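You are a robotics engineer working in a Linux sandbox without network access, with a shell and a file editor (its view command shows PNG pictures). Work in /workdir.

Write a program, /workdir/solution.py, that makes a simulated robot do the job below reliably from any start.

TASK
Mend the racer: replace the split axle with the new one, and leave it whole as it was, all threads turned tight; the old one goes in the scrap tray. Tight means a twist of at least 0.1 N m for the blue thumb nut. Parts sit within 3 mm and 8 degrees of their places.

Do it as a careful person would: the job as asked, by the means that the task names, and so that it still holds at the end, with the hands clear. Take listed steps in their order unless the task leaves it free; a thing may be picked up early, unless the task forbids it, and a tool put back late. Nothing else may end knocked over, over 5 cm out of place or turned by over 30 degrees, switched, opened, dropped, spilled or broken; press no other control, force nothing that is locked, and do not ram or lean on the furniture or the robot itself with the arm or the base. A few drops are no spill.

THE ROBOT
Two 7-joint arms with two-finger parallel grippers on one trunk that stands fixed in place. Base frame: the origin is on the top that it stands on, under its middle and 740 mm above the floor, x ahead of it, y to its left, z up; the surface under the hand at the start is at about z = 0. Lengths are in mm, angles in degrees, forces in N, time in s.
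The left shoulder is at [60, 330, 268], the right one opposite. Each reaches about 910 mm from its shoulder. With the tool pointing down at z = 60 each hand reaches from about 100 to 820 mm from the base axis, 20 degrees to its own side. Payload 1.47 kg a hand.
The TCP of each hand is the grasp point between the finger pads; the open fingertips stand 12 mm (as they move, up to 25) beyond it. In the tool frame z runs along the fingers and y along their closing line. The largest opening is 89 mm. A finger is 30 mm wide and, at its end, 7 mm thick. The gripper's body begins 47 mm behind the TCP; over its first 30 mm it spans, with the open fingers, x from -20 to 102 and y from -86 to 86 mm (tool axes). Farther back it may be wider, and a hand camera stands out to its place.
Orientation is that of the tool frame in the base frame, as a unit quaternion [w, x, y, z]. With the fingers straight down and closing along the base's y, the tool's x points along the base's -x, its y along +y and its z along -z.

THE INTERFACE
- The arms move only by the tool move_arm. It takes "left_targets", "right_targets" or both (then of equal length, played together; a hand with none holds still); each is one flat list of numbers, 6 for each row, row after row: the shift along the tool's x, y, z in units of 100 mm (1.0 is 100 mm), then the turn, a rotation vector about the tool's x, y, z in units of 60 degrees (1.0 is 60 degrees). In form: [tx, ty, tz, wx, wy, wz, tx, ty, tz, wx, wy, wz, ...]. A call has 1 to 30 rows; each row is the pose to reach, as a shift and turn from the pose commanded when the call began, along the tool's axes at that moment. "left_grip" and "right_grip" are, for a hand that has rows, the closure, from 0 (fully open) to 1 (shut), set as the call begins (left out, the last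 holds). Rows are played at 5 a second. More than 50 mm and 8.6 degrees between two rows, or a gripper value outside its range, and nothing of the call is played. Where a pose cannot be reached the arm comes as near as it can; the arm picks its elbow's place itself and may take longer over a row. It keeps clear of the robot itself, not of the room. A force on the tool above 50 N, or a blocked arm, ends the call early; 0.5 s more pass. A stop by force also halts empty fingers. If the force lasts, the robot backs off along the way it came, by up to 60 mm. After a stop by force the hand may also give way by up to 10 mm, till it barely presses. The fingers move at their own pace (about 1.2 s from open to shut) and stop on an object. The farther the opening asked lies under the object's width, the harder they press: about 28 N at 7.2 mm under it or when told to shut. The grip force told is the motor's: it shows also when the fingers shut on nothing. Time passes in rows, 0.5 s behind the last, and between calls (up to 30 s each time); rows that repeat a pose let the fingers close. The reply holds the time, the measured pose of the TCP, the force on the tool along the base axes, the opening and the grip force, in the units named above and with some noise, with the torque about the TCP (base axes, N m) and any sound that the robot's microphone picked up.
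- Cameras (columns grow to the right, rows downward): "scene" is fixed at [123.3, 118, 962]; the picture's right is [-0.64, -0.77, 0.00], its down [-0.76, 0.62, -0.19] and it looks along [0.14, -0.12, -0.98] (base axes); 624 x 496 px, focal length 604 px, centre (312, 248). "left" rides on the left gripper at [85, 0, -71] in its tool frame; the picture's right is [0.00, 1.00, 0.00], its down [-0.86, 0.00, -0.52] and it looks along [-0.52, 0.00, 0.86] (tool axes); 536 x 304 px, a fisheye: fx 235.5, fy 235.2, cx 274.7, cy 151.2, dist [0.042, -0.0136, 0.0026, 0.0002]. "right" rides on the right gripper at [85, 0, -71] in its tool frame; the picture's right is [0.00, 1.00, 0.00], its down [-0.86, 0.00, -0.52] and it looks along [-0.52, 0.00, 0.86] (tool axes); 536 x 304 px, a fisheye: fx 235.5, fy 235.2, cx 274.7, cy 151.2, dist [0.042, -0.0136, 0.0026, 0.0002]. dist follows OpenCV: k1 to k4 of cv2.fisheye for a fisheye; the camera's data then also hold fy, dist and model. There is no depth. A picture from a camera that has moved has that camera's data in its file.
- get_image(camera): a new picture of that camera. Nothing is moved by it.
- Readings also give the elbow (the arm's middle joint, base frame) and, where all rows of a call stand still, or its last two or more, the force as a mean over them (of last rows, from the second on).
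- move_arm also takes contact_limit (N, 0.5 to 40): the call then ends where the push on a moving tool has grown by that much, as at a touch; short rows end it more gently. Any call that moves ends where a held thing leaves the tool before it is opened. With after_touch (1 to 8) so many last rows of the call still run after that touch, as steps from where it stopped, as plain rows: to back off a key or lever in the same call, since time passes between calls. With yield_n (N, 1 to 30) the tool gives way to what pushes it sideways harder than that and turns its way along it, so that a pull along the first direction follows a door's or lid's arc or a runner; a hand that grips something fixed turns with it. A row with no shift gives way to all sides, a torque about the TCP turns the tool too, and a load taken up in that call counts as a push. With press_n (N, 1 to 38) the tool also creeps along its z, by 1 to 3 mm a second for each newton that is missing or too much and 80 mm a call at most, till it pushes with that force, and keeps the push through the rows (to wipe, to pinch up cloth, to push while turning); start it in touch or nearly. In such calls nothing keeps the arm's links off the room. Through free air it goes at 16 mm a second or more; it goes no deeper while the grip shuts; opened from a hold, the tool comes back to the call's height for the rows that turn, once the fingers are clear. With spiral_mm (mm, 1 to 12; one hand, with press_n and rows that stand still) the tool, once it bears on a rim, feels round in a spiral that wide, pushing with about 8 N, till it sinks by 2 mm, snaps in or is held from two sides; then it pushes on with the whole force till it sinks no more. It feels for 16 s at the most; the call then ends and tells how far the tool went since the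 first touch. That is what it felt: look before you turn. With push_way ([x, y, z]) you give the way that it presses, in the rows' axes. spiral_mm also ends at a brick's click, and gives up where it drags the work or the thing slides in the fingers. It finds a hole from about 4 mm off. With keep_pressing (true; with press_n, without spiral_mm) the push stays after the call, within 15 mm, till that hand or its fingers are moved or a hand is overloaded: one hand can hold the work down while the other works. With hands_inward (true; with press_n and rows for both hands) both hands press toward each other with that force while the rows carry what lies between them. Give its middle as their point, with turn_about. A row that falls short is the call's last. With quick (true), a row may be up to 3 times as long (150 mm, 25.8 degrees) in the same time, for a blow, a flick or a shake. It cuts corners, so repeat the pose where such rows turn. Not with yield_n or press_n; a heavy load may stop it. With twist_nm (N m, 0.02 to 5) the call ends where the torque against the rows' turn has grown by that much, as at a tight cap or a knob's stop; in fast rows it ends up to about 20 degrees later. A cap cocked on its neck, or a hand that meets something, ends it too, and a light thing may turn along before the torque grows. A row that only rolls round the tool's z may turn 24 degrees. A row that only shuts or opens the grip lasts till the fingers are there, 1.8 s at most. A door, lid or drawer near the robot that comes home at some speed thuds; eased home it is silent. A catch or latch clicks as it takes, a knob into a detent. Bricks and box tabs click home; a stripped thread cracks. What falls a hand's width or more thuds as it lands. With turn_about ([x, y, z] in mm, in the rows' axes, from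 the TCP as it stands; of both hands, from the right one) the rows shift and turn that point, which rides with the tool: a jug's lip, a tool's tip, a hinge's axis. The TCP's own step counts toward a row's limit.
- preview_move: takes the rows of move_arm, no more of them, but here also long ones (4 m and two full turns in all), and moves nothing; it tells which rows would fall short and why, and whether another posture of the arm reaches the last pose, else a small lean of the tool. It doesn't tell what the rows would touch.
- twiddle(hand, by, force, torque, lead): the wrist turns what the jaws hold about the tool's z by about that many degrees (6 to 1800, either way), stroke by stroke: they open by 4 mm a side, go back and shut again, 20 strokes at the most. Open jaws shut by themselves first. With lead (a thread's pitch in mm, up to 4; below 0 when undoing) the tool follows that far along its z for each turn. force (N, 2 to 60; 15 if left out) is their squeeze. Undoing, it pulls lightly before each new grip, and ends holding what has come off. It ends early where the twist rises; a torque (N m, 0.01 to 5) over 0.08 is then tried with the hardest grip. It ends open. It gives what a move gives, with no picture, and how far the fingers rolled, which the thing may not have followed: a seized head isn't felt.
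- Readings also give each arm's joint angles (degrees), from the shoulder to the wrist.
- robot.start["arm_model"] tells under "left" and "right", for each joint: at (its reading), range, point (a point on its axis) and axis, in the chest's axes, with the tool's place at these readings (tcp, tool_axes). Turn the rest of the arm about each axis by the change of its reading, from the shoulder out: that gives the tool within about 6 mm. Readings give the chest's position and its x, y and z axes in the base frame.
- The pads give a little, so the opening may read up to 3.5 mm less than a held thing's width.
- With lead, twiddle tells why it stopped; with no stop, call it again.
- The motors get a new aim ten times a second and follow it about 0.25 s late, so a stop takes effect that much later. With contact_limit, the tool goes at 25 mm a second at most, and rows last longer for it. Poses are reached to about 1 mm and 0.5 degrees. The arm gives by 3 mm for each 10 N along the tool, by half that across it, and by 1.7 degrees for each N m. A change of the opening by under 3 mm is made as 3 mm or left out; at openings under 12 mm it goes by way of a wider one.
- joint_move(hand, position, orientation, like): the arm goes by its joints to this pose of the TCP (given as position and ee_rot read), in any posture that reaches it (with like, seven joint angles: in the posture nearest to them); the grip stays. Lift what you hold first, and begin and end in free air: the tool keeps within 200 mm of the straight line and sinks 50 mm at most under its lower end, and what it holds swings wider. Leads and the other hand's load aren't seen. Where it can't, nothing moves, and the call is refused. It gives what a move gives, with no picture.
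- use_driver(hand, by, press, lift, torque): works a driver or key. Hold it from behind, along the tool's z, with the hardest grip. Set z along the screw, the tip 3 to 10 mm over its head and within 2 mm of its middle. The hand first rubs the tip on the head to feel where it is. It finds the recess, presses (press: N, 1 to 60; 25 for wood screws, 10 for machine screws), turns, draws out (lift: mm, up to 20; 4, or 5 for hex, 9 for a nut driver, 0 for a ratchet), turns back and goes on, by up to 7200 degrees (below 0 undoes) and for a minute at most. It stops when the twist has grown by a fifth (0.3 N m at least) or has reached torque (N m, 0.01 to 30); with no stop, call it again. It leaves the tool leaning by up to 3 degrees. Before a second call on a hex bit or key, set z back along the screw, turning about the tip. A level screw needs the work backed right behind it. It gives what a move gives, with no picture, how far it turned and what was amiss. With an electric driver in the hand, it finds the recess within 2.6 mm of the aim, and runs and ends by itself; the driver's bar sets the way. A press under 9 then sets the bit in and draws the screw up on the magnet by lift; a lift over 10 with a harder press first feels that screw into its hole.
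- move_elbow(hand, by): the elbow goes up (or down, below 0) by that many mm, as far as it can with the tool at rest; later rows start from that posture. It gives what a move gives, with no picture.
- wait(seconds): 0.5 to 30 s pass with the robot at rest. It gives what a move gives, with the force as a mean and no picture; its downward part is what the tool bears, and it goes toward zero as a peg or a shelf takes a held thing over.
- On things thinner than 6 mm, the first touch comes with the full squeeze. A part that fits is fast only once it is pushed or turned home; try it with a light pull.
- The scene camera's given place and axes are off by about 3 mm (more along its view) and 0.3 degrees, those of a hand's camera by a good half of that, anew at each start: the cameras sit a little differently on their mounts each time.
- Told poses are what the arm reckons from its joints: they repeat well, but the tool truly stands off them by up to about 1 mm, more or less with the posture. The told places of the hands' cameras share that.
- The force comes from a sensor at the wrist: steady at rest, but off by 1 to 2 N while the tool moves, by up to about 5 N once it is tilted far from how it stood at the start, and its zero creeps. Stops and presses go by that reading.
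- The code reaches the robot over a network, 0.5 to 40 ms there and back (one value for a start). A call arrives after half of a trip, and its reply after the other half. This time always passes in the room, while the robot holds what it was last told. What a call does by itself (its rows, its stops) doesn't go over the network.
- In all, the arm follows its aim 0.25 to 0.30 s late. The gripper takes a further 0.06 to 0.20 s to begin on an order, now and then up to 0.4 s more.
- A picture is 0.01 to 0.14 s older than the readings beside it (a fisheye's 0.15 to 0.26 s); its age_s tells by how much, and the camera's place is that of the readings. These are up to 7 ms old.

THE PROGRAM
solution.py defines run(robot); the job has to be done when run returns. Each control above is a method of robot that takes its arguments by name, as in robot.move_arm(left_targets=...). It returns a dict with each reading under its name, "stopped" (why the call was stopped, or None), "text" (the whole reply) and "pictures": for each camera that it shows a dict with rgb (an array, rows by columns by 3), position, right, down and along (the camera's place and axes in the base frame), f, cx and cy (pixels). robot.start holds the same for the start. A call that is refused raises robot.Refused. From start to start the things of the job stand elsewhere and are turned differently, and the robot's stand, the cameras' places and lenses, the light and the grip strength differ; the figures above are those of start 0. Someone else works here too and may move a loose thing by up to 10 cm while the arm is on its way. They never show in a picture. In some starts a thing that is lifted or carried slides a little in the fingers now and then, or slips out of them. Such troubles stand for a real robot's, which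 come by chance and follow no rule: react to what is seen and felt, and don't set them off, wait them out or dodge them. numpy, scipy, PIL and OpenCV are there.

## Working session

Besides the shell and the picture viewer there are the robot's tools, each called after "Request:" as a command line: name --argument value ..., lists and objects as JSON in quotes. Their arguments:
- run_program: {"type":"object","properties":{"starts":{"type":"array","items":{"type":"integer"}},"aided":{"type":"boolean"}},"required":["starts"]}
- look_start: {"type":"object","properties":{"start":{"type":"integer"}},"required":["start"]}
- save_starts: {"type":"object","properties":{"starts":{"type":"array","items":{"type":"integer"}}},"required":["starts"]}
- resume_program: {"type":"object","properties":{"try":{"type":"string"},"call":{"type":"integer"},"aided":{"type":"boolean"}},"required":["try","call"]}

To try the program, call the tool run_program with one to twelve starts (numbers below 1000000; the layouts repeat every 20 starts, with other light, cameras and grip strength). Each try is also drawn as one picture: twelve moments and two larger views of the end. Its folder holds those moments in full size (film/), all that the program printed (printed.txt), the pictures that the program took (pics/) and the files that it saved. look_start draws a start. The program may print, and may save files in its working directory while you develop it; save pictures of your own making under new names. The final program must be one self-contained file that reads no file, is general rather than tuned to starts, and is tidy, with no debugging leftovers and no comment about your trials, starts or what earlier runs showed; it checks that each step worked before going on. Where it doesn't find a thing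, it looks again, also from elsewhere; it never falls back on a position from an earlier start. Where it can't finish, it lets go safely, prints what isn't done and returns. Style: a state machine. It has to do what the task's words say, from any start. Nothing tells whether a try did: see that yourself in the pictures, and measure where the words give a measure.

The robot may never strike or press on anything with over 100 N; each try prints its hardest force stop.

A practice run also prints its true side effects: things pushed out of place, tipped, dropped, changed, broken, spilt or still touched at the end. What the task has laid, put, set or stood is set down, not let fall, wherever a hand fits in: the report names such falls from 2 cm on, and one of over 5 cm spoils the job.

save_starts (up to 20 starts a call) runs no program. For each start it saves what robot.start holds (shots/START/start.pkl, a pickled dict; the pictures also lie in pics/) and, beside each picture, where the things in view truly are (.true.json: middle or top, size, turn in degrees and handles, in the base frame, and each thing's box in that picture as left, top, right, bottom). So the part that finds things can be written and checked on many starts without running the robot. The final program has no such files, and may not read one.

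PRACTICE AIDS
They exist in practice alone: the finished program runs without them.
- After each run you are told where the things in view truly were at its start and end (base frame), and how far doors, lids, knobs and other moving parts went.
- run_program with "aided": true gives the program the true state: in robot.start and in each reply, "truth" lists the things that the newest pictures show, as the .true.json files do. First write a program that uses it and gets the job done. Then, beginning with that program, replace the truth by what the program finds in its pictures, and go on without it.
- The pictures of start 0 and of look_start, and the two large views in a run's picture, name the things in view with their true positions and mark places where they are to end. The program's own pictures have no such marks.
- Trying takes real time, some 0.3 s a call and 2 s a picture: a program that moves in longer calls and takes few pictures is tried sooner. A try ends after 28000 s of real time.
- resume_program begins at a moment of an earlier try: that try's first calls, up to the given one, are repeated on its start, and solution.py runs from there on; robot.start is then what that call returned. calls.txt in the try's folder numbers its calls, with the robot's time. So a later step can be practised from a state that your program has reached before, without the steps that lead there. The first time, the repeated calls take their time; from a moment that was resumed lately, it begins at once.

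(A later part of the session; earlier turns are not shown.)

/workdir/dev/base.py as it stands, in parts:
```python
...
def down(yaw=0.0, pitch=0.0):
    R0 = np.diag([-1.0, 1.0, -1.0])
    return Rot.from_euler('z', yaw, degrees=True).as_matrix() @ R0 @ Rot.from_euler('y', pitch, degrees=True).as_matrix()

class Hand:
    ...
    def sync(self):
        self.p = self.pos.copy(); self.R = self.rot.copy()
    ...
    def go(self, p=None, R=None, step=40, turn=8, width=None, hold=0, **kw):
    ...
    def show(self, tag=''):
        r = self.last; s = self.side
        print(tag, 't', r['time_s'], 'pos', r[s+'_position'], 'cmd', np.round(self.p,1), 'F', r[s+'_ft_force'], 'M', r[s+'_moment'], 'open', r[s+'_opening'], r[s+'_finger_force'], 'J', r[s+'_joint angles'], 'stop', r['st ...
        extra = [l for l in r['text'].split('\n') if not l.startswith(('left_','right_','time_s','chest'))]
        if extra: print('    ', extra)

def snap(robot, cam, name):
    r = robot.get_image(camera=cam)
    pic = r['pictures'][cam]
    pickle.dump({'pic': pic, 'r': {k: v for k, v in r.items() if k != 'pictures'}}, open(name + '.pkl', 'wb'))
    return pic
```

Request:
run_program --starts '[0]' --aided true

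```text
start 0: the program ran to its end; ended at 24 s after 23 calls; force stops 0; side effects: none; picture: runs/002_start0/film.png
truly, at the start (base frame, mm): narrow axle middle [280.0, 28.0, 29.0], turned -90.0 degrees; new axle middle [324.0, -290.0, 26.0], turned -57.0 degrees; green racer body middle [280.0, -16.0, 54.0], turned -90.0 degrees; white racer wing middle [280.0, -96.0, 62.0], turned -90.0 degrees; blue thumb nut middle [280.0, 4.0, 63.0], turned -90.0 degrees; blue thumb nut middle [280.0, -74.0, 68.0], turned -90.0 degrees; split axle middle [280.0, -92.0, 29.0], turned -90.0 degrees; scrap tray top [345.0, 205.0, 12.0], turned -90.0 degrees; racer leaflet middle [601.0, -99.0, 133.0], turned -95.0 degrees; scrap tray middle [345.0, 205.0, 23.0], turned -90.0 degrees; racer repair kit board middle [325.0, -30.0, 14.0], turned -90.0 degrees; racer chassis middle [280.0, -30.0, 44.0], turned -90.0 degrees; red t-shirt middle [433.0, 451.0, 32.0], its own corners (two of the hem, then the upper outer ends) [[354.0, 447.0, 1.0], [426.0, 456.0, 1.0], [482.0, 353.0, 1.0], [378.0, 528.0, 1.0]], the middle of its top edge [516.0, 430.0, 5.0], 20% lying open
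truly, at the end (base frame, mm): narrow axle middle [280.0, 28.0, 29.0], turned -90.0 degrees; new axle middle [324.0, -290.0, 26.0], turned -57.0 degrees; green racer body middle [280.0, -16.0, 54.0], turned -90.0 degrees; white racer wing middle [280.0, -96.0, 62.0], turned -90.0 degrees; blue thumb nut middle [280.0, 4.0, 63.0], turned -90.0 degrees; blue thumb nut middle [280.0, -74.0, 68.0], turned -90.0 degrees; split axle middle [280.0, -92.0, 29.0], turned -90.0 degrees; scrap tray top [345.0, 205.0, 12.0], turned -90.0 degrees; racer chassis middle [280.0, -30.0, 44.0], turned -90.0 degrees; racer repair kit board middle [325.0, -30.0, 14.0], turned -90.0 degrees; scrap tray middle [345.0, 205.0, 23.0], turned -90.0 degrees; red t-shirt middle [433.0, 451.0, 32.0], its own corners (two of the hem, then the upper outer ends) [[354.0, 447.0, 1.0], [426.0, 456.0, 1.0], [482.0, 353.0, 1.0], [378.0, 528.0, 1.0]], the middle of its top edge [516.0, 430.0, 5.0], 20% lying open; racer leaflet middle [601.0, -99.0, 133.0], turned -95.0 degrees
None
     ["right joints allow a turn about the tool's z of: [270.0, -80.0]"]
 t 6.0 pos [399.7, -49.4, 200.1] cmd [400. -50. 200.] F [0.3, 0.0, -0.5] M [-0.01, 0.04, 0.0] open 88.9 0.2 J [81.8, -4.9, -41.3, 125.8, -4.1, 58.0, -137.5] stop None
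     ["right joints allow a turn about the tool's z of: [310.0, -40.0]"]
 t 7.4 pos [279.4, -40.1, 129.9] cmd [280. -40. 130.] F [0.0, 0.2, -0.2] M [-0.03, 0.03, 0.0] open 88.9 0.2 J [86.9, -14.2, -34.0, 146.9, -11.2, 45.5, -118.4] stop None
     ["right joints allow a turn about the tool's z of: [300.0, -90.0]"]
 t 8.4 pos [289.7, -79.8, 99.8] cmd [290. -80. 100.] F [0.1, -0.4, 0.0] M [0.05, 0.01, 0.0] open 88.9 0.1 J [83.1, -15.2, -37.1, 153.3, -14.0, 39.7, -122.1] stop None
     ["right joints allow a turn about the tool's z of: [310.0, -90.0]"]
 t 9.6 pos [289.2, 20.1, 99.6] cmd [290.  20. 100.] F [-0.1, 0.0, -0.3] M [0.01, 0.0, 0.0] open 88.9 0.0 J [90.1, 2.6, -33.3, 137.8, 2.2, 40.2, -124.9] stop None
     ["right joints allow a turn about the tool's z of: [300.0, -50.0]"]
 t 12.7 pos [279.5, -90.2, 109.2] cmd [280. -90. 110.] F [0.1, -0.1, -0.2] M [0.01, 0.03, 0.0] open 88.9 0.1 J [124.6, -62.8, -73.8, 150.2, -62.6, 74.0, -175.1] stop None
     ["right joints allow a turn about the tool's z of: [360.0, 0.0]"]
 t 13.8 pos [279.5, 10.1, 109.9] cmd [280.  10. 110.] F [0.1, -0.4, -0.3] M [0.07, 0.03, 0.02] open 88.9 0.0 J [149.7, -55.6, -84.3, 134.8, -60.7, 70.3, -168.8] stop None
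     ["right joints allow a turn about the tool's z of: [360.0, -10.0]"]
 t 16.8 pos [280.2, 10.4, 110.5] cmd [280.  10. 110.] F [0.2, -0.1, -0.1] M [0.02, 0.04, 0.0] open 88.9 0.1 J [147.2, -37.6, -86.6, 136.6, -47.0, 56.9, -87.8] stop None
     ["right joints allow a turn about the tool's z of: [290.0, -100.0]"]
 t 19.7 pos [280.2, 19.0, 109.6] cmd [280.  20. 110.] F [0.4, 0.1, -0.4] M [-0.01, 0.07, 0.0] open 88.9 0.1 J [147.2, -14.8, -89.1, 138.1, -21.7, 44.1, -15.9] stop None
     ["right joints allow a turn about the tool's z of: [250.0, -190.0]"]
 t 20.7 pos [279.7, -59.6, 110.4] cmd [280. -60. 110.] F [0.2, -0.3, -1.0] M [0.04, 0.04, -0.01] open 88.9 0.0 J [115.8, -28.4, -66.1, 149.7, -35.6, 48.1, -12.1] stop None
     ["right joints allow a turn about the tool's z of: [210.0, -190.0]"]
 t 23.7 pos [319.5, -270.6, 109.6] cmd [ 320. -270.  110.] F [0.3, -0.1, -0.4] M [0.01, 0.07, 0.0] open 88.9 0.1 J [79.1, -71.3, -66.7, 160.5, -62.0, 79.5, -119.2] stop None
     ["right joints allow a turn about the tool's z of: [360.0, -60.0]"]
```

```bash
cd /workdir; ls runs/002_start0 runs/002_start0/*/; head -40 runs/002_start0/printed.txt; cat runs/002_start0/calls.txt | cut -c1-200 | head -8
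cat > dev/mont.py <<'EOF'
import sys, pickle, numpy as np, cv2
from PIL import Image
def load(f):
    if f.endswith('.pkl'): return pickle.load(open(f,'rb'))['pic']['rgb']
    return np.array(Image.open(f).convert('RGB'))
out, scale, cols = sys.argv[1], float(sys.argv[2]), int(sys.argv[3])
ims=[]
for f in sys.argv[4:]:
    crop=None
    if ':' in f: f,c=f.split(':'); crop=[int(v) for v in c.split(',')]
    im=load(f)
    if crop: im=im[crop[1]:crop[3],crop[0]:crop[2]]
    im=cv2.resize(im,None,fx=scale,fy=scale,interpolation=cv2.INTER_CUBIC if scale>=1 else cv2.INTER_AREA)
    cv2.putText(im,'/'.join(f.split('/')[-3:])[-40:],(4,14),0,0.45,(255,255,0),1)
    ims.append(im)
H=max(i.shape[0] for i in ims); W=max(i.shape[1] for i in ims)
ims=[np.pad(i,((0,H-i.shape[0]),(0,W-i.shape[1]),(0,0))) for i in ims]
while len(ims)%cols: ims.append(np.zeros_like(ims[0]))
Image.fromarray(np.vstack([np.hstack(ims[k:k+cols]) for k in range(0,len(ims),cols)])).save(out)
EOF
D=runs/002_start0; F=$(dirname $(find $D -name a.pkl)); python3 dev/mont.py dev/m.png 3 1 $F/leaf1.pkl $F/leaf2.pkl; python3 dev/mont.py dev/m2.png 1.8 2 $F/{a,b,c,d,e,f,g,h}.pkl
```

```text
runs/002_start0:
a.pkl
b.pkl
c.pkl
calls.txt
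d.pkl
e.pkl
f.pkl
film
film.png
g.pkl
h.pkl
leaf1.pkl
leaf2.pkl
pics
printed.txt
solution.py

runs/002_start0/film/:
00_0s.png
01_0s.png
02_6s.png
03_6s.png
04_6s.png
05_13s.png
06_13s.png
07_20s.png
08_20s.png
09_20s.png
10_24s.png
11_24s.png

runs/002_start0/pics/:
000_left.json
000_left.png
000_right.json
000_right.png
000_scene.json
000_scene.png
003_right.json
003_right.png
005_right.json
005_right.png
009_right.json
009_right.png
011_right.json
011_right.png
013_right.json
013_right.png
016_right.json
016_right.png
018_right.json
018_right.png
022_right.json
022_right.png
024_right.json
024_right.png
026_right.json
026_right.png
 t 2.2 pos [330.7, 329.2, 300.6] cmd [330. 330. 300.] F [-0.1, -0.1, -0.2] M [0.02, -0.02, 0.0] open 88.9 0.1 J [29.9, -45.3, -20.6, 139.7, -14.5, 83.9, -163.2] stop None
     ["left joints allow a turn about the tool's z of: [90.0, -360.0]"]
time_s: 2.2
left_position: [330.7, 329.2, 300.6]
left_ee_rot: [0.0, -0.001, 1.0, 0.0]
left_ft_force: [-0.1, -0.1, -0.2]
left_moment: [0.02, -0.02, 0.0]
left_opening: 88.9
left_finger_force: 0.1
left_joint angles: [29.9, -45.3, -20.6, 139.7, -14.5, 83.9, -163.2]
left_elbow: [-81.1, 433.1, 509.0]
right_position: [438.6, -147.8, 260.1]
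right_ee_rot: [0.0, 0.0, 1.0, 0.0]
right_ft_force: [-0.1, -0.2, -0.2]
right_moment: [0.02, -0.02, 0.0]
right_opening: 88.9
right_finger_force: 0.1
right_joint angles: [83.5, -18.1, -51.9, 122.5, -15.1, 69.5, -141.7]
right_elbow: [94.1, -394.9, 557.1]
left joints allow a turn about the tool's z of: [90.0, -360.0]
chest position: [0.0, 0.2, 268.1]
chest axes: [[1.0, 0.0, 0.0], [0.0, 1.0, 0.0], [0.0, 0.0, 1.0]]
['stopped', 'text', 'time_s', 'left_position', 'left_ee_rot', 'left_ft_force', 'left_moment', 'left_opening', 'left_finger_force', 'left_joint angles', 'left_elbow', 'right_position', 'right_ee_rot', 'right_ft_force', 'right_moment', 'right_opening', 'right_finger_force', 'right_joint angles', 'right_elbow', "left joints allow a turn about the tool's z of", 'chest position', 'chest axes', 'truth', 'pictures'] []
 t 3.3 pos [430.5, -99.4, 200.3] cmd [430. -99. 200.] F [0.4, 0.0, 0.2] M [0.01, 0.06, 0.01] open 88.9 0.0 J [77.1, -18.4, -39.6, 140.9, -36.2, 42.7, -118.0] stop None
     ["right joints allow a turn about the tool's z of: [310.0, -70.0]"]
 t 4.3 pos [469.9, -99.4, 170.1] cmd [470. -99. 170.] F [0.1, -0.2, -0.2] M [0.03, 0.0, 0.03] open 88.9 0.1 J [68.0, -9.2, -36.1, 144.0, -63.2, 25.2, -94.8] stop None
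     ["right joints allow a turn about the tool's z of: [270.0, -80.0]"]
 t 6.0 pos [399.7, -49.4, 200.1] cmd [400. -50. 200.] F [0.3, 0.0, -0.5] M [-0.01, 0.04, 0.0] open 88.9 0.2 J [81.8, -4.9, -41.3, 125.8, -4.1, 58.0, -137.5] stop None
     ["right joints allow a turn about the tool's z of: [310.0, -40.0]"]
 t 7.4 pos [279.4, -40.1, 129.9] cmd [280. -40. 130.] F [0.0, 0.2, -0.2] M [-0.03, 0.03, 0.0] open 88.9 0.2 J [86.9, -14.2, -34.0, 146.9, -11.2, 45.5, -118.4] stop None
     ["right joints allow a turn about the tool's z of: [300.0, -90.0]"]
 t 8.4 pos [289.7, -79.8, 99.8] cmd [290. -80. 100.] F [0.1, -0.4, 0.0] M [0.05, 0.01, 0.0] open 88.9 0.1 J [83.1, -15.2, -37.1, 153.3, -14.0, 39.7, -122.1] stop None
     ["right joints allow a turn about the tool's z of: [310.0, -90.0]"]
 t 9.6 pos [289.2, 20.1, 99.6] cmd [290.  20. 100.] F [-0.1, 0.0, -0.3] M [0.01, 0.0, 0.0] open 88.9 0.0 J [90.1, 2.6, -33.3, 137.8, 2.2, 40.2, -124.9] stop None
     ["right joints allow a turn about the tool's z of: [300.0, -50.0]"]
 t 12.7 pos [279.5, -90.2, 109.2] cmd [280. -90. 110.] F [0.1, -0.1, -0.2] M [0.01, 0.03, 0.0] open 88.9 0.1 J [124.6, -62.8, -73.8, 150.2, -62.6, 74.0, -175.1] stop None
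     ["right joints allow a turn about the tool's z of: [360.0, 0.0]"]
 t 13.8 pos [279.5, 10.1, 109.9] cmd [280.  10. 110.] F [0.1, -0.4, -0.3] M [0.07, 0.03, 0.02] open 88.9 0.0 J [149.7, -55.6, -84.3, 134.8, -60.7, 70.3, -168.8] stop None
     ["right joints allow a turn about the tool's z of: [360.0, -10.0]"]
 t 16.8 pos [280.2, 10.4, 110.5] cmd [280.  10. 110.] F [0.2, -0.1, -0.1] M [0.02, 0.04, 0.0] open 88.9 0.1 J [147.2, -37.6, -86.6, 136.6, -47.0, 56.9, -87.8] stop None
1 2.2 s move_arm
2 3.3 s move_arm
3 3.3 s get_image
4 4.3 s move_arm
5 4.3 s get_image
6 6.0 s move_arm
7 7.4 s move_arm
8 7.4 s get_image
```

View /workdir/dev/m.png

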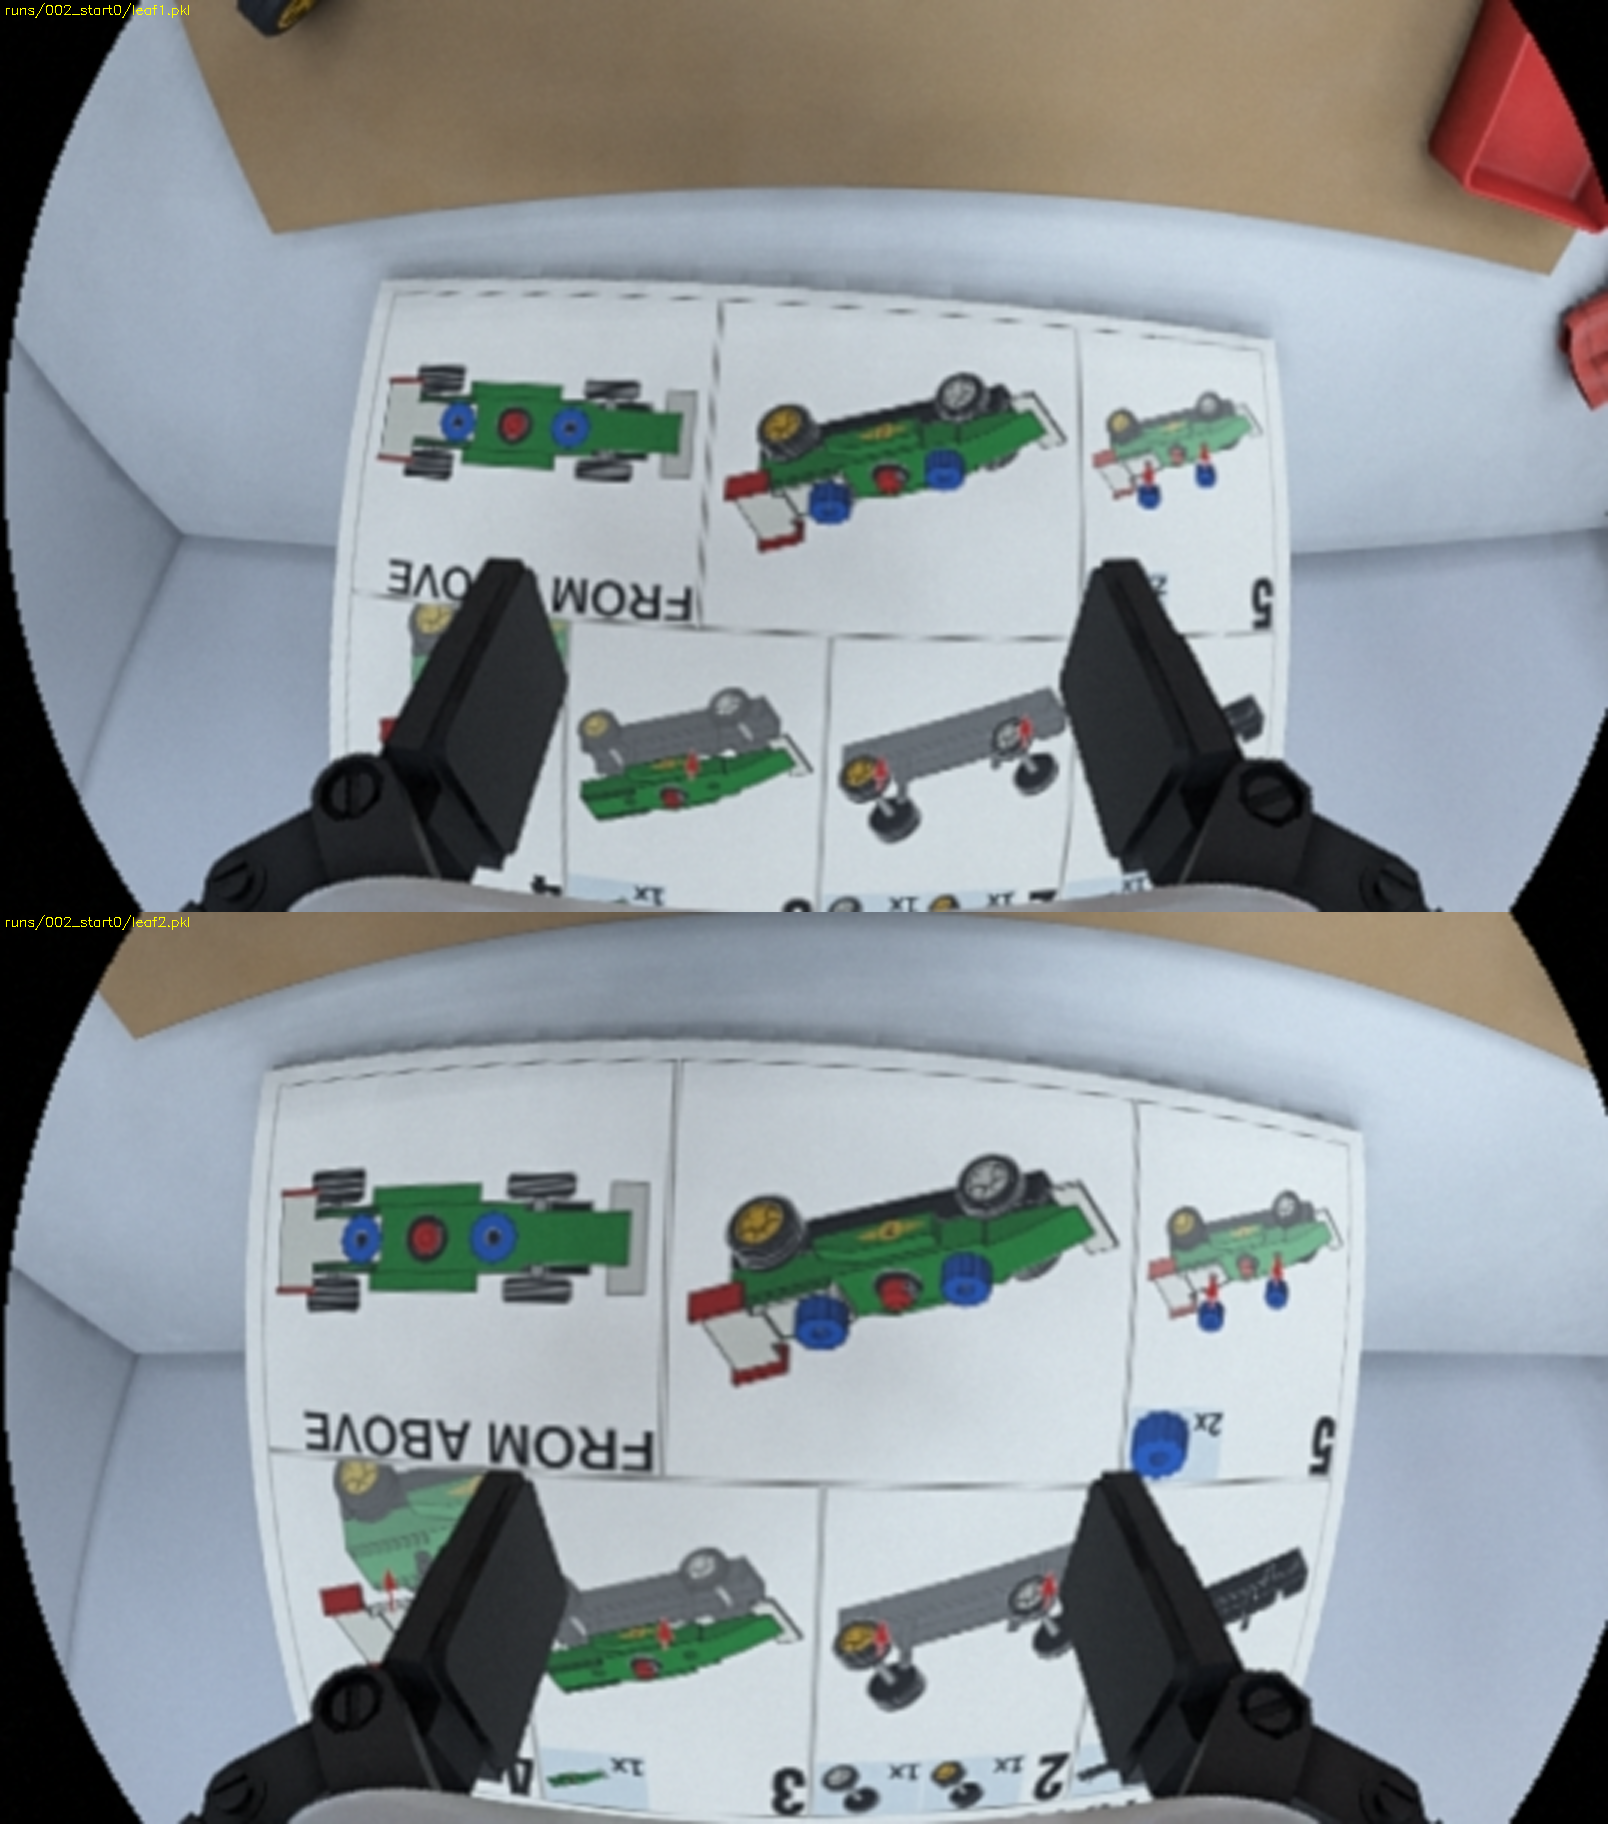

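View /workdir/dev/m2.png

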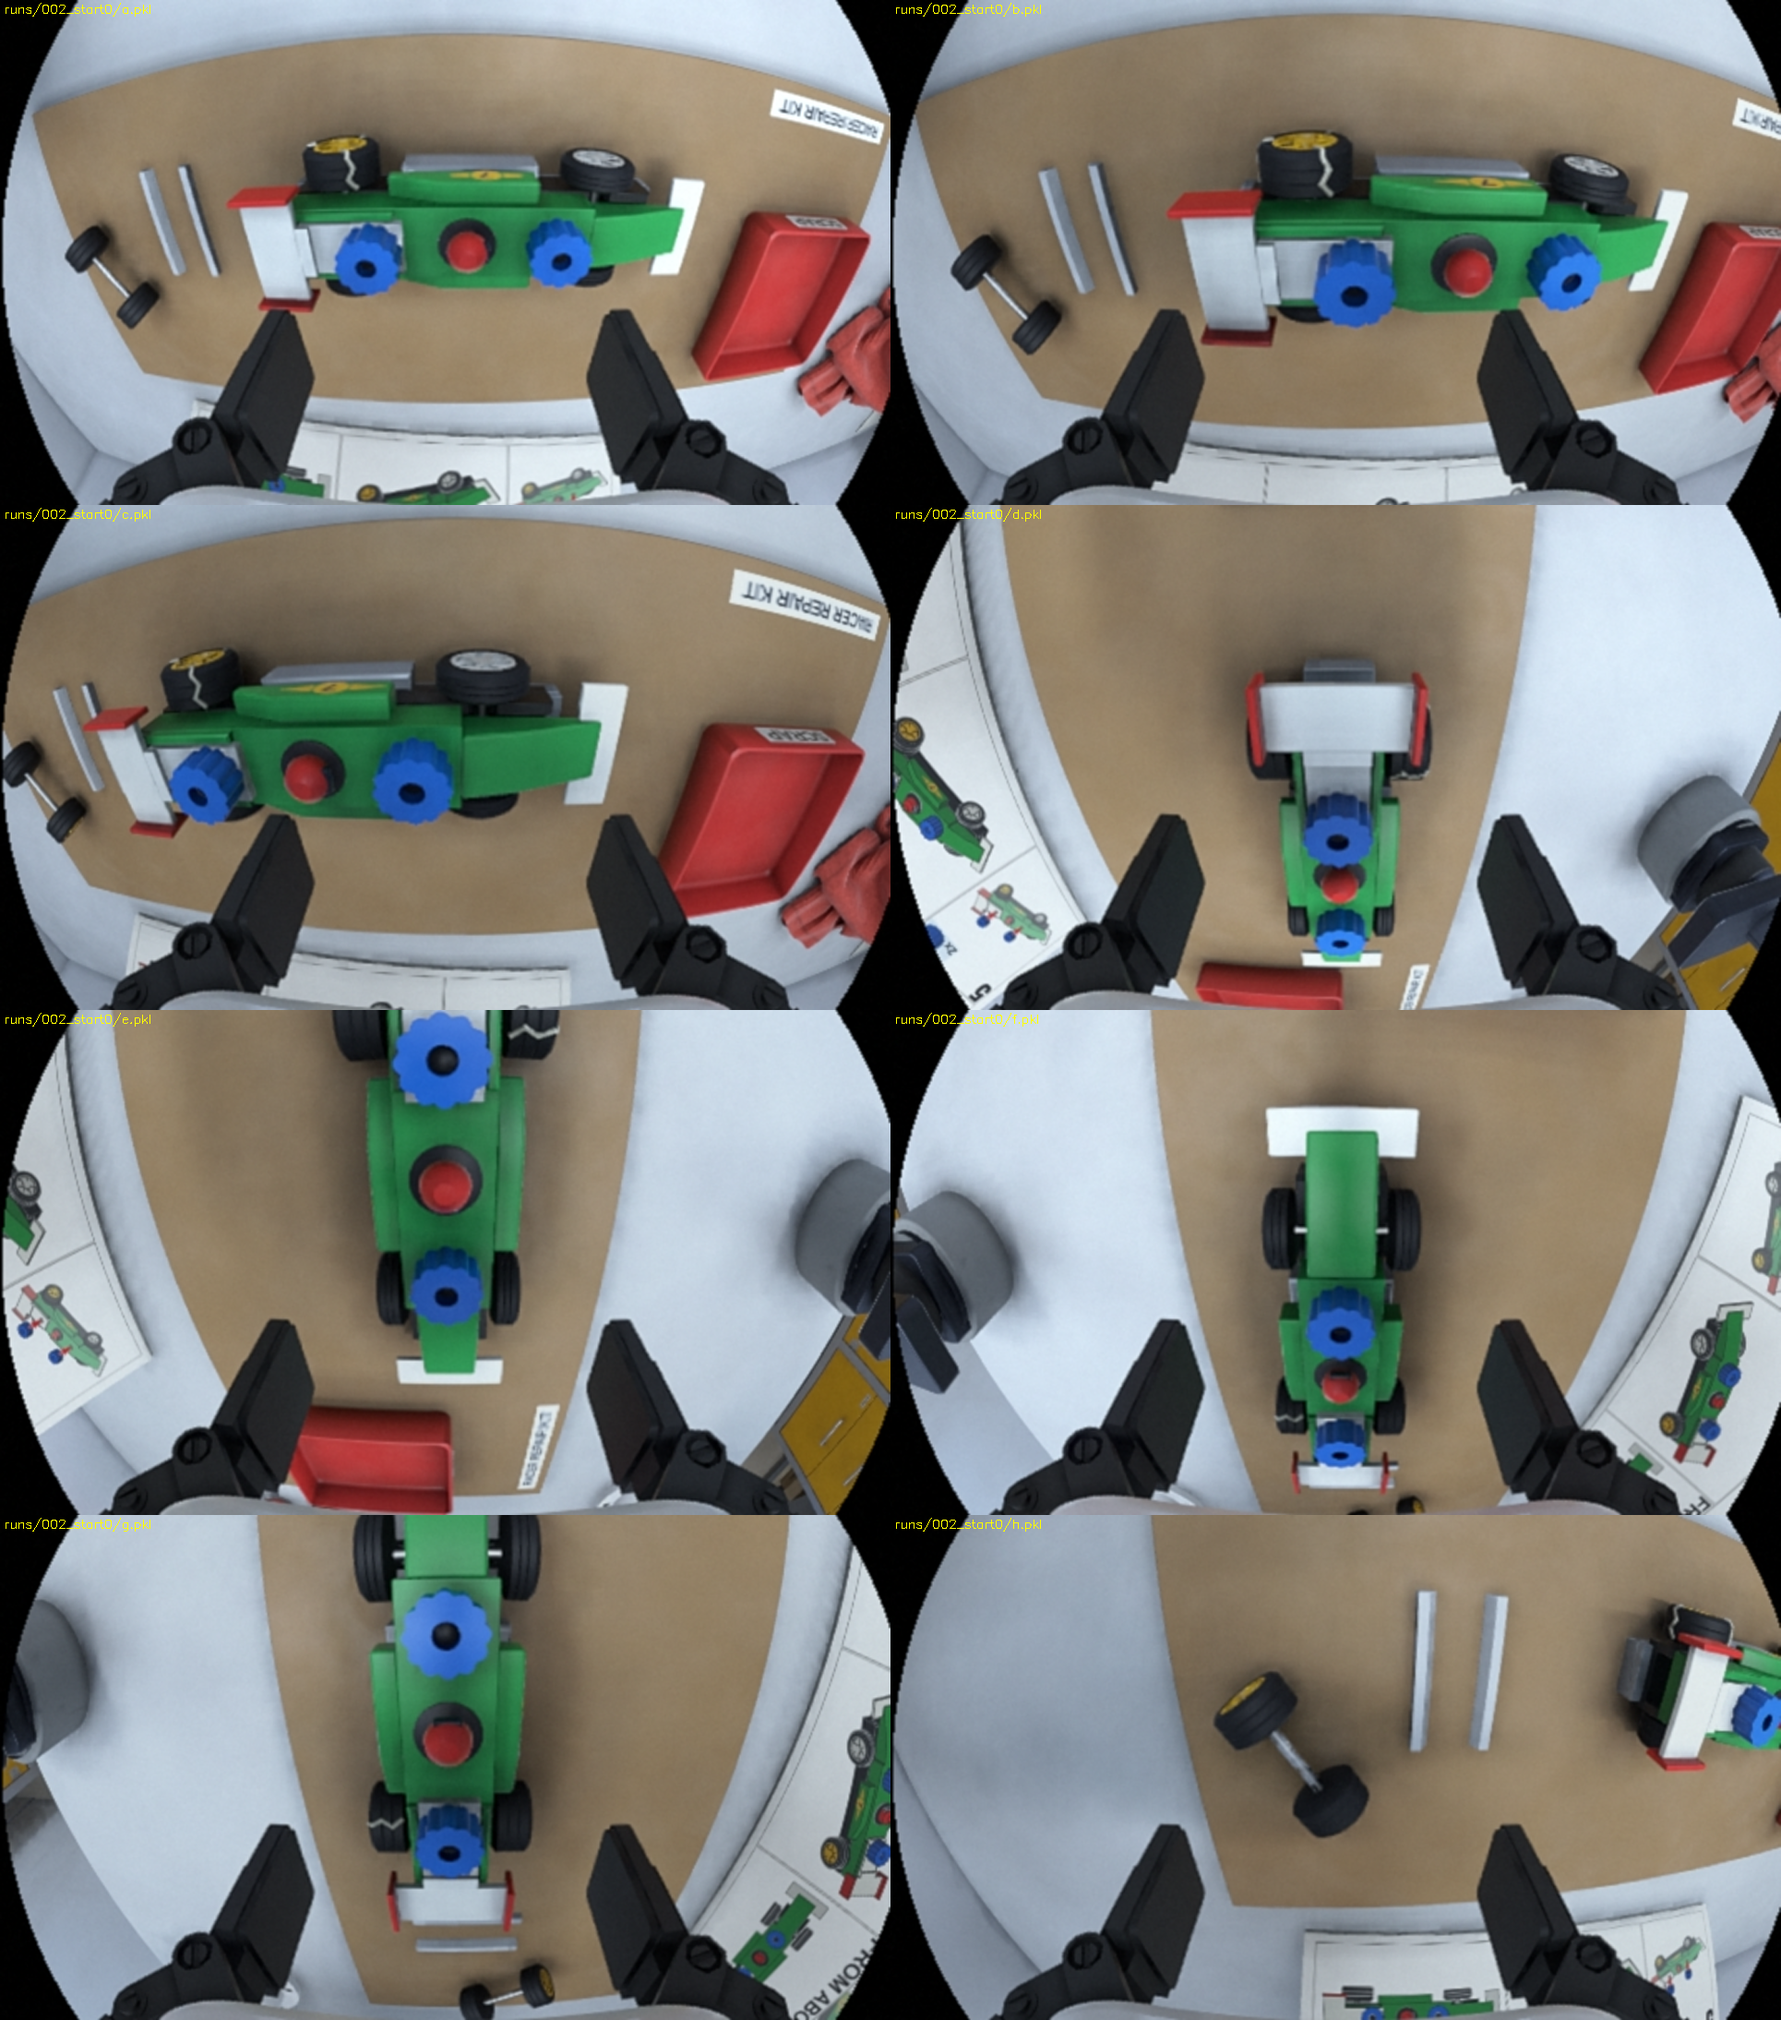

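```bash
cd /workdir; cat >> dev/base.py <<'EOF'

def tip(w):
    return 12 + np.sqrt(55**2 - (35.465 - (88.9 - w) / 2) ** 2) - 42.04

def truth(robot, names=('nut', 'wing', 'body', 'axle', 'chassis')):
    r = robot.get_image(camera='scene')
    for t in r.get('truth', []):
        if any(n in t['name'] for n in names): print('     T', t['name'], t.get('centre'), t.get('size'), t.get('yaw'), t.get('tilt'), t.get('foot_top_z'))
EOF
cat > dev/x2.py <<'EOF'
def run(robot):
    h = Hand(robot, 'right')
    l = Hand(robot, 'left')
    l.go([330, 330, 300], down())
    h.go([380, -74, 130], down(0), width=0, hold=5); h.show('shut')
    snap(robot, 'right', 'shut')
    h.go([380, -74, 45]); h.show()
    h.go([380, -74, 20], step=2, contact_limit=3); h.show('touch board')
    h.go([380, -74, 60]); h.go(width=36, hold=5); h.show()
    h.go([380, -74, 20], step=2, contact_limit=3); h.show('touch board 36')
    h.go([380, -74, 60]); h.go(width=75, hold=5); h.show()
    h.go([380, -74, 15], step=2, contact_limit=3); h.show('touch board 75')
    h.go([380, -74, 130], width=40)
    for y, z0, park in ((-74, 61, [370, -60]), (4, 56, [370, 0])):
        h.go([280, y, 125], down(0), width=40, hold=2); h.show()
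        snap(robot, 'right', f'n{y}_above')
        h.go([280, y, z0 + 3 + 24.8], step=10, hold=2, contact_limit=5); h.show('down')
        snap(robot, 'right', f'n{y}_down')
        for k in range(3):
            h.last = robot.twiddle(hand='right', by=-1800, lead=-2, force=20); h.sync(); h.show('twiddle')
            if h.opening < 28: break
        snap(robot, 'right', f'n{y}_off')
        truth(robot, ['nut'])
        h.go(h.p + [0, 0, 30], step=5); h.show('lift')
        h.go([park[0], park[1], 125], down(0)); h.show()
        snap(robot, 'right', f'n{y}_held')
        h.go([park[0], park[1], 50]); h.go([park[0], park[1], 25], step=2, contact_limit=3); h.show('set')
        h.go(width=40, hold=3); h.go(h.p + [0, 0, 90]); 
        truth(robot, ['nut'])
    h.go([290, -80, 100], down(0), width=89, hold=3); h.show(); snap(robot, 'right', 'b')
    h.go([290, 0, 100], down(0)); h.show(); snap(robot, 'right', 'c')
    h.go([280, -60, 110], down(90)); h.show(); snap(robot, 'right', 'd')
EOF
cat dev/base.py dev/x2.py > solution.py
```

```text
(no output)
```

Request:
run_program --starts '[0]' --aided true

```text
start 0: the program ran to its end; ended at 158 s after 49 calls; force stops 1, the hardest at 50 N; side effects: rc chassis was pushed out of place; picture: runs/003_start0/film.png
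truly, at the start (base frame, mm): narrow axle middle [280.0, 28.0, 29.0], turned -90.0 degrees; new axle middle [324.0, -290.0, 26.0], turned -57.0 degrees; green racer body middle [280.0, -16.0, 54.0], turned -90.0 degrees; white racer wing middle [280.0, -96.0, 62.0], turned -90.0 degrees; blue thumb nut middle [280.0, 4.0, 63.0], turned -90.0 degrees; blue thumb nut middle [280.0, -74.0, 68.0], turned -90.0 degrees; split axle middle [280.0, -92.0, 29.0], turned -90.0 degrees; scrap tray top [345.0, 205.0, 12.0], turned -90.0 degrees; racer leaflet middle [601.0, -99.0, 133.0], turned -95.0 degrees; scrap tray middle [345.0, 205.0, 23.0], turned -90.0 degrees; racer repair kit board middle [325.0, -30.0, 14.0], turned -90.0 degrees; racer chassis middle [280.0, -30.0, 44.0], turned -90.0 degrees; red t-shirt middle [433.0, 451.0, 32.0], its own corners (two of the hem, then the upper outer ends) [[354.0, 447.0, 1.0], [426.0, 456.0, 1.0], [482.0, 353.0, 1.0], [378.0, 528.0, 1.0]], the middle of its top edge [516.0, 430.0, 5.0], 20% lying open
truly, at the end (base frame, mm): narrow axle middle [470.0, -21.0, 22.0], turned -152.0 degrees; new axle middle [324.0, -290.0, 26.0], turned -57.0 degrees; green racer body middle [430.0, -42.0, 44.0], turned -152.0 degrees; white racer wing middle [359.0, -79.0, 53.0], turned -152.0 degrees; blue thumb nut middle [448.0, -32.0, 53.0], turned -152.0 degrees; blue thumb nut middle [380.0, -68.0, 63.0], turned -83.0 degrees; split axle middle [363.0, -76.0, 26.0], turned -153.0 degrees; scrap tray top [345.0, 205.0, 12.0], turned -90.0 degrees; racer repair kit board middle [325.0, -30.0, 14.0], turned -90.0 degrees; racer chassis middle [418.0, -48.0, 35.0], turned -152.0 degrees; scrap tray middle [345.0, 205.0, 23.0], turned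 -90.0 degrees; red t-shirt middle [433.0, 451.0, 32.0], its own corners (two of the hem, then the upper outer ends) [[354.0, 447.0, 1.0], [426.0, 456.0, 1.0], [482.0, 353.0, 1.0], [378.0, 528.0, 1.0]], the middle of its top edge [516.0, 430.0, 5.0], 20% lying open; racer leaflet middle [609.0, -100.0, 133.0], turned -96.0 degrees
ng
     ['stops so far: 1, the hardest at 50 N', 'fingers rolled: 0.0', 'strokes: 0', 'stopped: the jaws are shut, and hold nothing']
     T blue thumb nut [450.0, -27.0, 53.0] [26.0, 26.0, 14.0] -158.0 1 [46.0, 60.0]
     T blue thumb nut [378.0, -57.0, 63.0] [26.0, 26.0, 14.0] -89.0 1 [55.0, 70.0]
lift t 143.9 pos [280.3, 4.4, 113.7] cmd [280.3   4.1 113.3] F [0.5, -0.2, -0.7] M [0.03, 0.08, 0.0] open 0.0 20.4 J [118.1, -6.2, -61.4, 140.9, -8.2, 42.1, -117.0] stop None
     ["right joints allow a turn about the tool's z of: [290.0, -90.0]", 'stops so far: 1, the hardest at 50 N']
 t 145.1 pos [369.9, 0.8, 124.1] cmd [370.   0. 125.] F [0.6, -0.3, -0.3] M [0.05, 0.08, 0.02] open 0.0 21.5 J [110.1, 12.2, -64.5, 128.5, 15.0, 47.5, -144.6] stop None
     ["right joints allow a turn about the tool's z of: [280.0, -30.0]", 'stops so far: 1, the hardest at 50 N']
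set t 148.6 pos [370.3, 1.0, 34.3] cmd [370.3   1.   34.3] F [0.7, -0.1, 0.1] M [0.04, 0.11, 0.02] open 0.0 20.9 J [96.9, 26.0, -49.2, 130.3, 33.0, 37.2, -157.1] stop stopped in row 10 (right hand): the force on the tool changed by as much as was asked; the commanded pose now lies on the row's line, as far along as the tool got
     ["right joints allow a turn about the tool's z of: [250.0, -30.0]", 'stops so far: 1, the hardest at 50 N', "stopped in row 10 (right hand): the force on the tool changed by as much as was asked; the commanded pose now lies on the row's line, as far along as the tool got"]
     T blue thumb nut [448.0, -32.0, 53.0] [26.0, 26.0, 14.0] -152.0 1 [46.0, 60.0]
     T blue thumb nut [380.0, -68.0, 63.0] [26.0, 26.0, 14.0] -83.0 1 [55.0, 70.0]
 t 153.7 pos [289.9, -80.7, 100.1] cmd [290. -80. 100.] F [0.2, 0.1, -0.4] M [-0.01, 0.05, -0.01] open 88.9 0.1 J [102.5, -21.9, -57.5, 152.6, -27.0, 42.8, -112.5] stop None
     ["right joints allow a turn about the tool's z of: [310.0, -90.0]", 'stops so far: 1, the hardest at 50 N']
 t 154.6 pos [289.8, -0.4, 100.7] cmd [290.   0. 100.] F [0.8, 0.4, -0.2] M [-0.05, 0.11, 0.01] open 88.9 0.1 J [119.6, -2.1, -64.7, 141.3, -2.7, 39.7, -122.9] stop None
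     ["right joints allow a turn about the tool's z of: [300.0, -90.0]", 'stops so far: 1, the hardest at 50 N']
 t 157.6 pos [279.5, -61.4, 109.8] cmd [280. -60. 110.] F [0.8, -0.7, -0.1] M [0.09, 0.13, 0.0] open 88.9 0.1 J [130.0, -54.6, -76.2, 146.6, -58.6, 67.7, -175.3] stop None
     ["right joints allow a turn about the tool's z of: [360.0, 0.0]", 'stops so far: 1, the hardest at 50 N']
```

```bash
cd /workdir; sed -i "s/        extra = \[l for l in r\['text'\].split('\\\\n') if not l.startswith(('left_','right_','time_s','chest'))\]/        extra = [l for l in r['text'].split('\\\\n') if not l.startswith(('left','right','time_s','chest','stops so','stopped in'))]/" dev/base.py; grep -n extra dev/base.py; cut -c1-330 runs/003_start0/printed.txt | grep -v '^ *\["[a-z]* joints[^,]*,[^,]*\]$' | head -30; D=runs/003_start0; python3 dev/mont.py dev/m.png 1.2 2 $D/{shut,n-74_above,n-74_down,n-74_off}.pkl
```

```text
48:        extra = [l for l in r['text'].split('\n') if not l.startswith(('left','right','time_s','chest','stops so','stopped in'))]
49:        if extra: print('    ', extra)
shut t 4.1 pos [379.3, -74.4, 130.1] cmd [380. -74. 130.] F [0.3, 0.1, 0.0] M [0.0, 0.06, 0.0] open 0.0 20.8 J [88.7, -5.1, -49.8, 138.1, -5.4, 45.3, -137.3] stop None
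 t 5.2 pos [379.6, -73.8, 44.6] cmd [380. -74.  45.] F [0.3, -0.1, -0.4] M [0.02, 0.04, 0.0] open 0.0 20.5 J [87.8, 13.2, -47.5, 140.8, 18.9, 31.6, -155.2] stop None
touch board t 7.5 pos [379.7, -74.1, 32.4] cmd [379.7 -74.1  32.4] F [0.1, -0.3, 0.5] M [0.05, 0.02, 0.01] open 0.0 22.1 J [85.6, 15.4, -44.8, 140.9, 22.2, 29.9, -157.6] stop stopped in row 9 (right hand): the force on the tool changed by as much as was asked; the commanded pose now lies on the row's line, as far along as the to
     ["right joints allow a turn about the tool's z of: [330.0, -20.0]", "stopped in row 9 (right hand): the force on the tool changed by as much as was asked; the commanded pose now lies on the row's line, as far along as the tool got"]
 t 10.6 pos [380.5, -74.1, 59.6] cmd [380. -74.  60.] F [-0.3, -0.2, -0.2] M [0.03, -0.03, -0.01] open 35.9 0.2 J [88.8, 9.8, -49.3, 140.9, 13.7, 33.3, -151.6] stop None
touch board 36 t 14.3 pos [380.0, -73.6, 32.7] cmd [380.  -73.6  32.7] F [0.2, 0.0, 0.1] M [0.03, 0.07, -0.01] open 35.9 0.2 J [84.5, 15.2, -43.7, 140.9, 21.5, 29.7, -157.1] stop stopped in row 16 (right hand): the force on the tool changed by as much as was asked; the commanded pose now lies on the row's line, as far along as t
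     ["right joints allow a turn about the tool's z of: [340.0, -20.0]", "stopped in row 16 (right hand): the force on the tool changed by as much as was asked; the commanded pose now lies on the row's line, as far along as the tool got"]
 t 17.5 pos [379.9, -75.1, 59.5] cmd [380. -74.  60.] F [0.5, 0.0, -0.6] M [0.0, 0.09, 0.0] open 74.9 0.2 J [87.6, 9.4, -48.1, 141.1, 12.9, 33.2, -151.0] stop None
touch board 75 t 21.9 pos [380.8, -74.1, 25.6] cmd [380.8 -74.1  25.6] F [0.4, 0.4, 0.7] M [-0.05, 0.04, 0.01] open 74.9 0.2 J [82.1, 16.3, -41.2, 140.8, 22.7, 28.7, -158.0] stop stopped in row 20 (right hand): the force on the tool changed by as much as was asked; the commanded pose now lies on the row's line, as far along as t
     ["right joints allow a turn about the tool's z of: [350.0, -20.0]", "stopped in row 20 (right hand): the force on the tool changed by as much as was asked; the commanded pose now lies on the row's line, as far along as the tool got"]
 t 24.6 pos [279.2, -74.3, 124.2] cmd [280. -74. 125.] F [0.6, 0.1, -0.1] M [-0.01, 0.1, 0.01] open 40.2 0.1 J [87.1, -20.7, -38.5, 152.0, -17.9, 45.8, -116.8] stop None
down t 27.0 pos [279.2, -74.4, 88.4] cmd [280.  -74.   88.8] F [0.2, 0.2, 0.0] M [-0.02, 0.04, 0.0] open 40.2 0.0 J [88.5, -14.3, -40.9, 154.4, -15.4, 37.4, -119.2] stop None
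twiddle t 93.0 pos [280.0, -73.3, 92.6] cmd [280.  -73.3  92.6] F [0.5, -0.1, -0.6] M [0.02, 0.1, 0.0] open 38.2 0.1 J [112.3, -25.1, -65.7, 152.5, -34.1, 43.6, -175.4] stop None
     ['fingers rolled: -790.0', 'strokes: 5']
twiddle t 125.4 pos [279.7, -74.7, 102.3] cmd [279.7 -74.7 102.3] F [0.1, 0.2, -3.1] M [-0.1, 0.0, 0.0] open 25.7 27.5 J [114.3, -29.8, -66.6, 151.3, -37.9, 48.7, -171.8] stop it has come off its thread and is still held
     ['fingers rolled: -360.0', 'strokes: 3', 'stopped: it has come off its thread and is still held']
     T blue thumb nut [279.0, 3.0, 68.0] [26.0, 26.0, 14.0] -90.0 2 [61.0, 76.0]
     T blue thumb nut [280.0, -75.0, 80.0] [26.0, 26.0, 14.0] -19.0 2 [73.0, 88.0]
lift t 127.4 pos [279.2, -74.7, 133.3] cmd [279.7 -74.7 132.3] F [0.5, -0.2, -2.7] M [-0.03, 0.08, 0.0] open 25.7 27.4 J [113.3, -36.5, -62.5, 149.0, -39.1, 57.3, -169.8] stop None
 t 130.0 pos [370.0, -60.1, 126.2] cmd [370. -60. 125.] F [0.6, -0.1, -2.9] M [0.01, 0.19, 0.01] open 25.7 27.8 J [118.4, -11.0, -76.9, 137.7, -14.6, 45.7, -128.0] stop None
set t 132.2 pos [377.7, -57.2, 77.5] cmd [377.7 -57.2  77.5] F [0.4, 0.0, -2.3] M [-0.01, 0.14, 0.0] open 25.7 28.1 J [150.1, -14.0, -110.4, 138.9, -21.6, 37.3, -123.3] stop stopped in row 2 (right hand): the force on the tool changed by as much as was asked; the commanded pose now lies on the row's line, as far along as the too
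     ["right joints allow a turn about the tool's z of: [300.0, -80.0]", 'stops so far: 1, the hardest at 50 N', "stopped in row 2 (right hand): the force on the tool changed by as much as was asked; the commanded pose now lies on the row's line, as far along as the tool got"]
     T blue thumb nut [450.0, -27.0, 53.0] [26.0, 26.0, 14.0] -158.0 1 [46.0, 60.0]
     T blue thumb nut [378.0, -57.0, 63.0] [26.0, 26.0, 14.0] -89.0 1 [55.0, 70.0]
 t 136.9 pos [280.2, 3.9, 124.4] cmd [280.   4. 125.] F [0.5, -0.4, -0.8] M [0.06, 0.1, 0.01] open 40.6 0.0 J [118.1, -9.0, -61.2, 140.3, -11.4, 44.5, -114.5] stop None
     ["right joints allow a turn about the tool's z of: [290.0, -90.0]", 'stops so far: 1, the hardest at 50 N']
down t 139.5 pos [280.3, 4.1, 83.4] cmd [280.    4.   83.8] F [0.3, -0.3, -0.2] M [0.06, 0.07, 0.01] open 40.6 0.1 J [119.8, 2.4, -63.0, 142.5, 3.5, 36.3, -125.8] stop None
     ["right joints allow a turn about the tool's z of: [330.0, -50.0]", 'stops so far: 1, the hardest at 50 N']
twiddle t 142.1 pos [280.3, 4.1, 83.3] cmd [280.3   4.1  83.3] F [0.2, 0.0, 0.1] M [0.01, 0.04, 0.01] open 0.0 20.9 J [119.8, 2.4, -63.0, 142.5, 3.5, 36.3, -125.8] stop the jaws are shut, and hold nothing
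     ['stops so far: 1, the hardest at 50 N', 'fingers rolled: 0.0', 'strokes: 0', 'stopped: the jaws are shut, and hold nothing']
```

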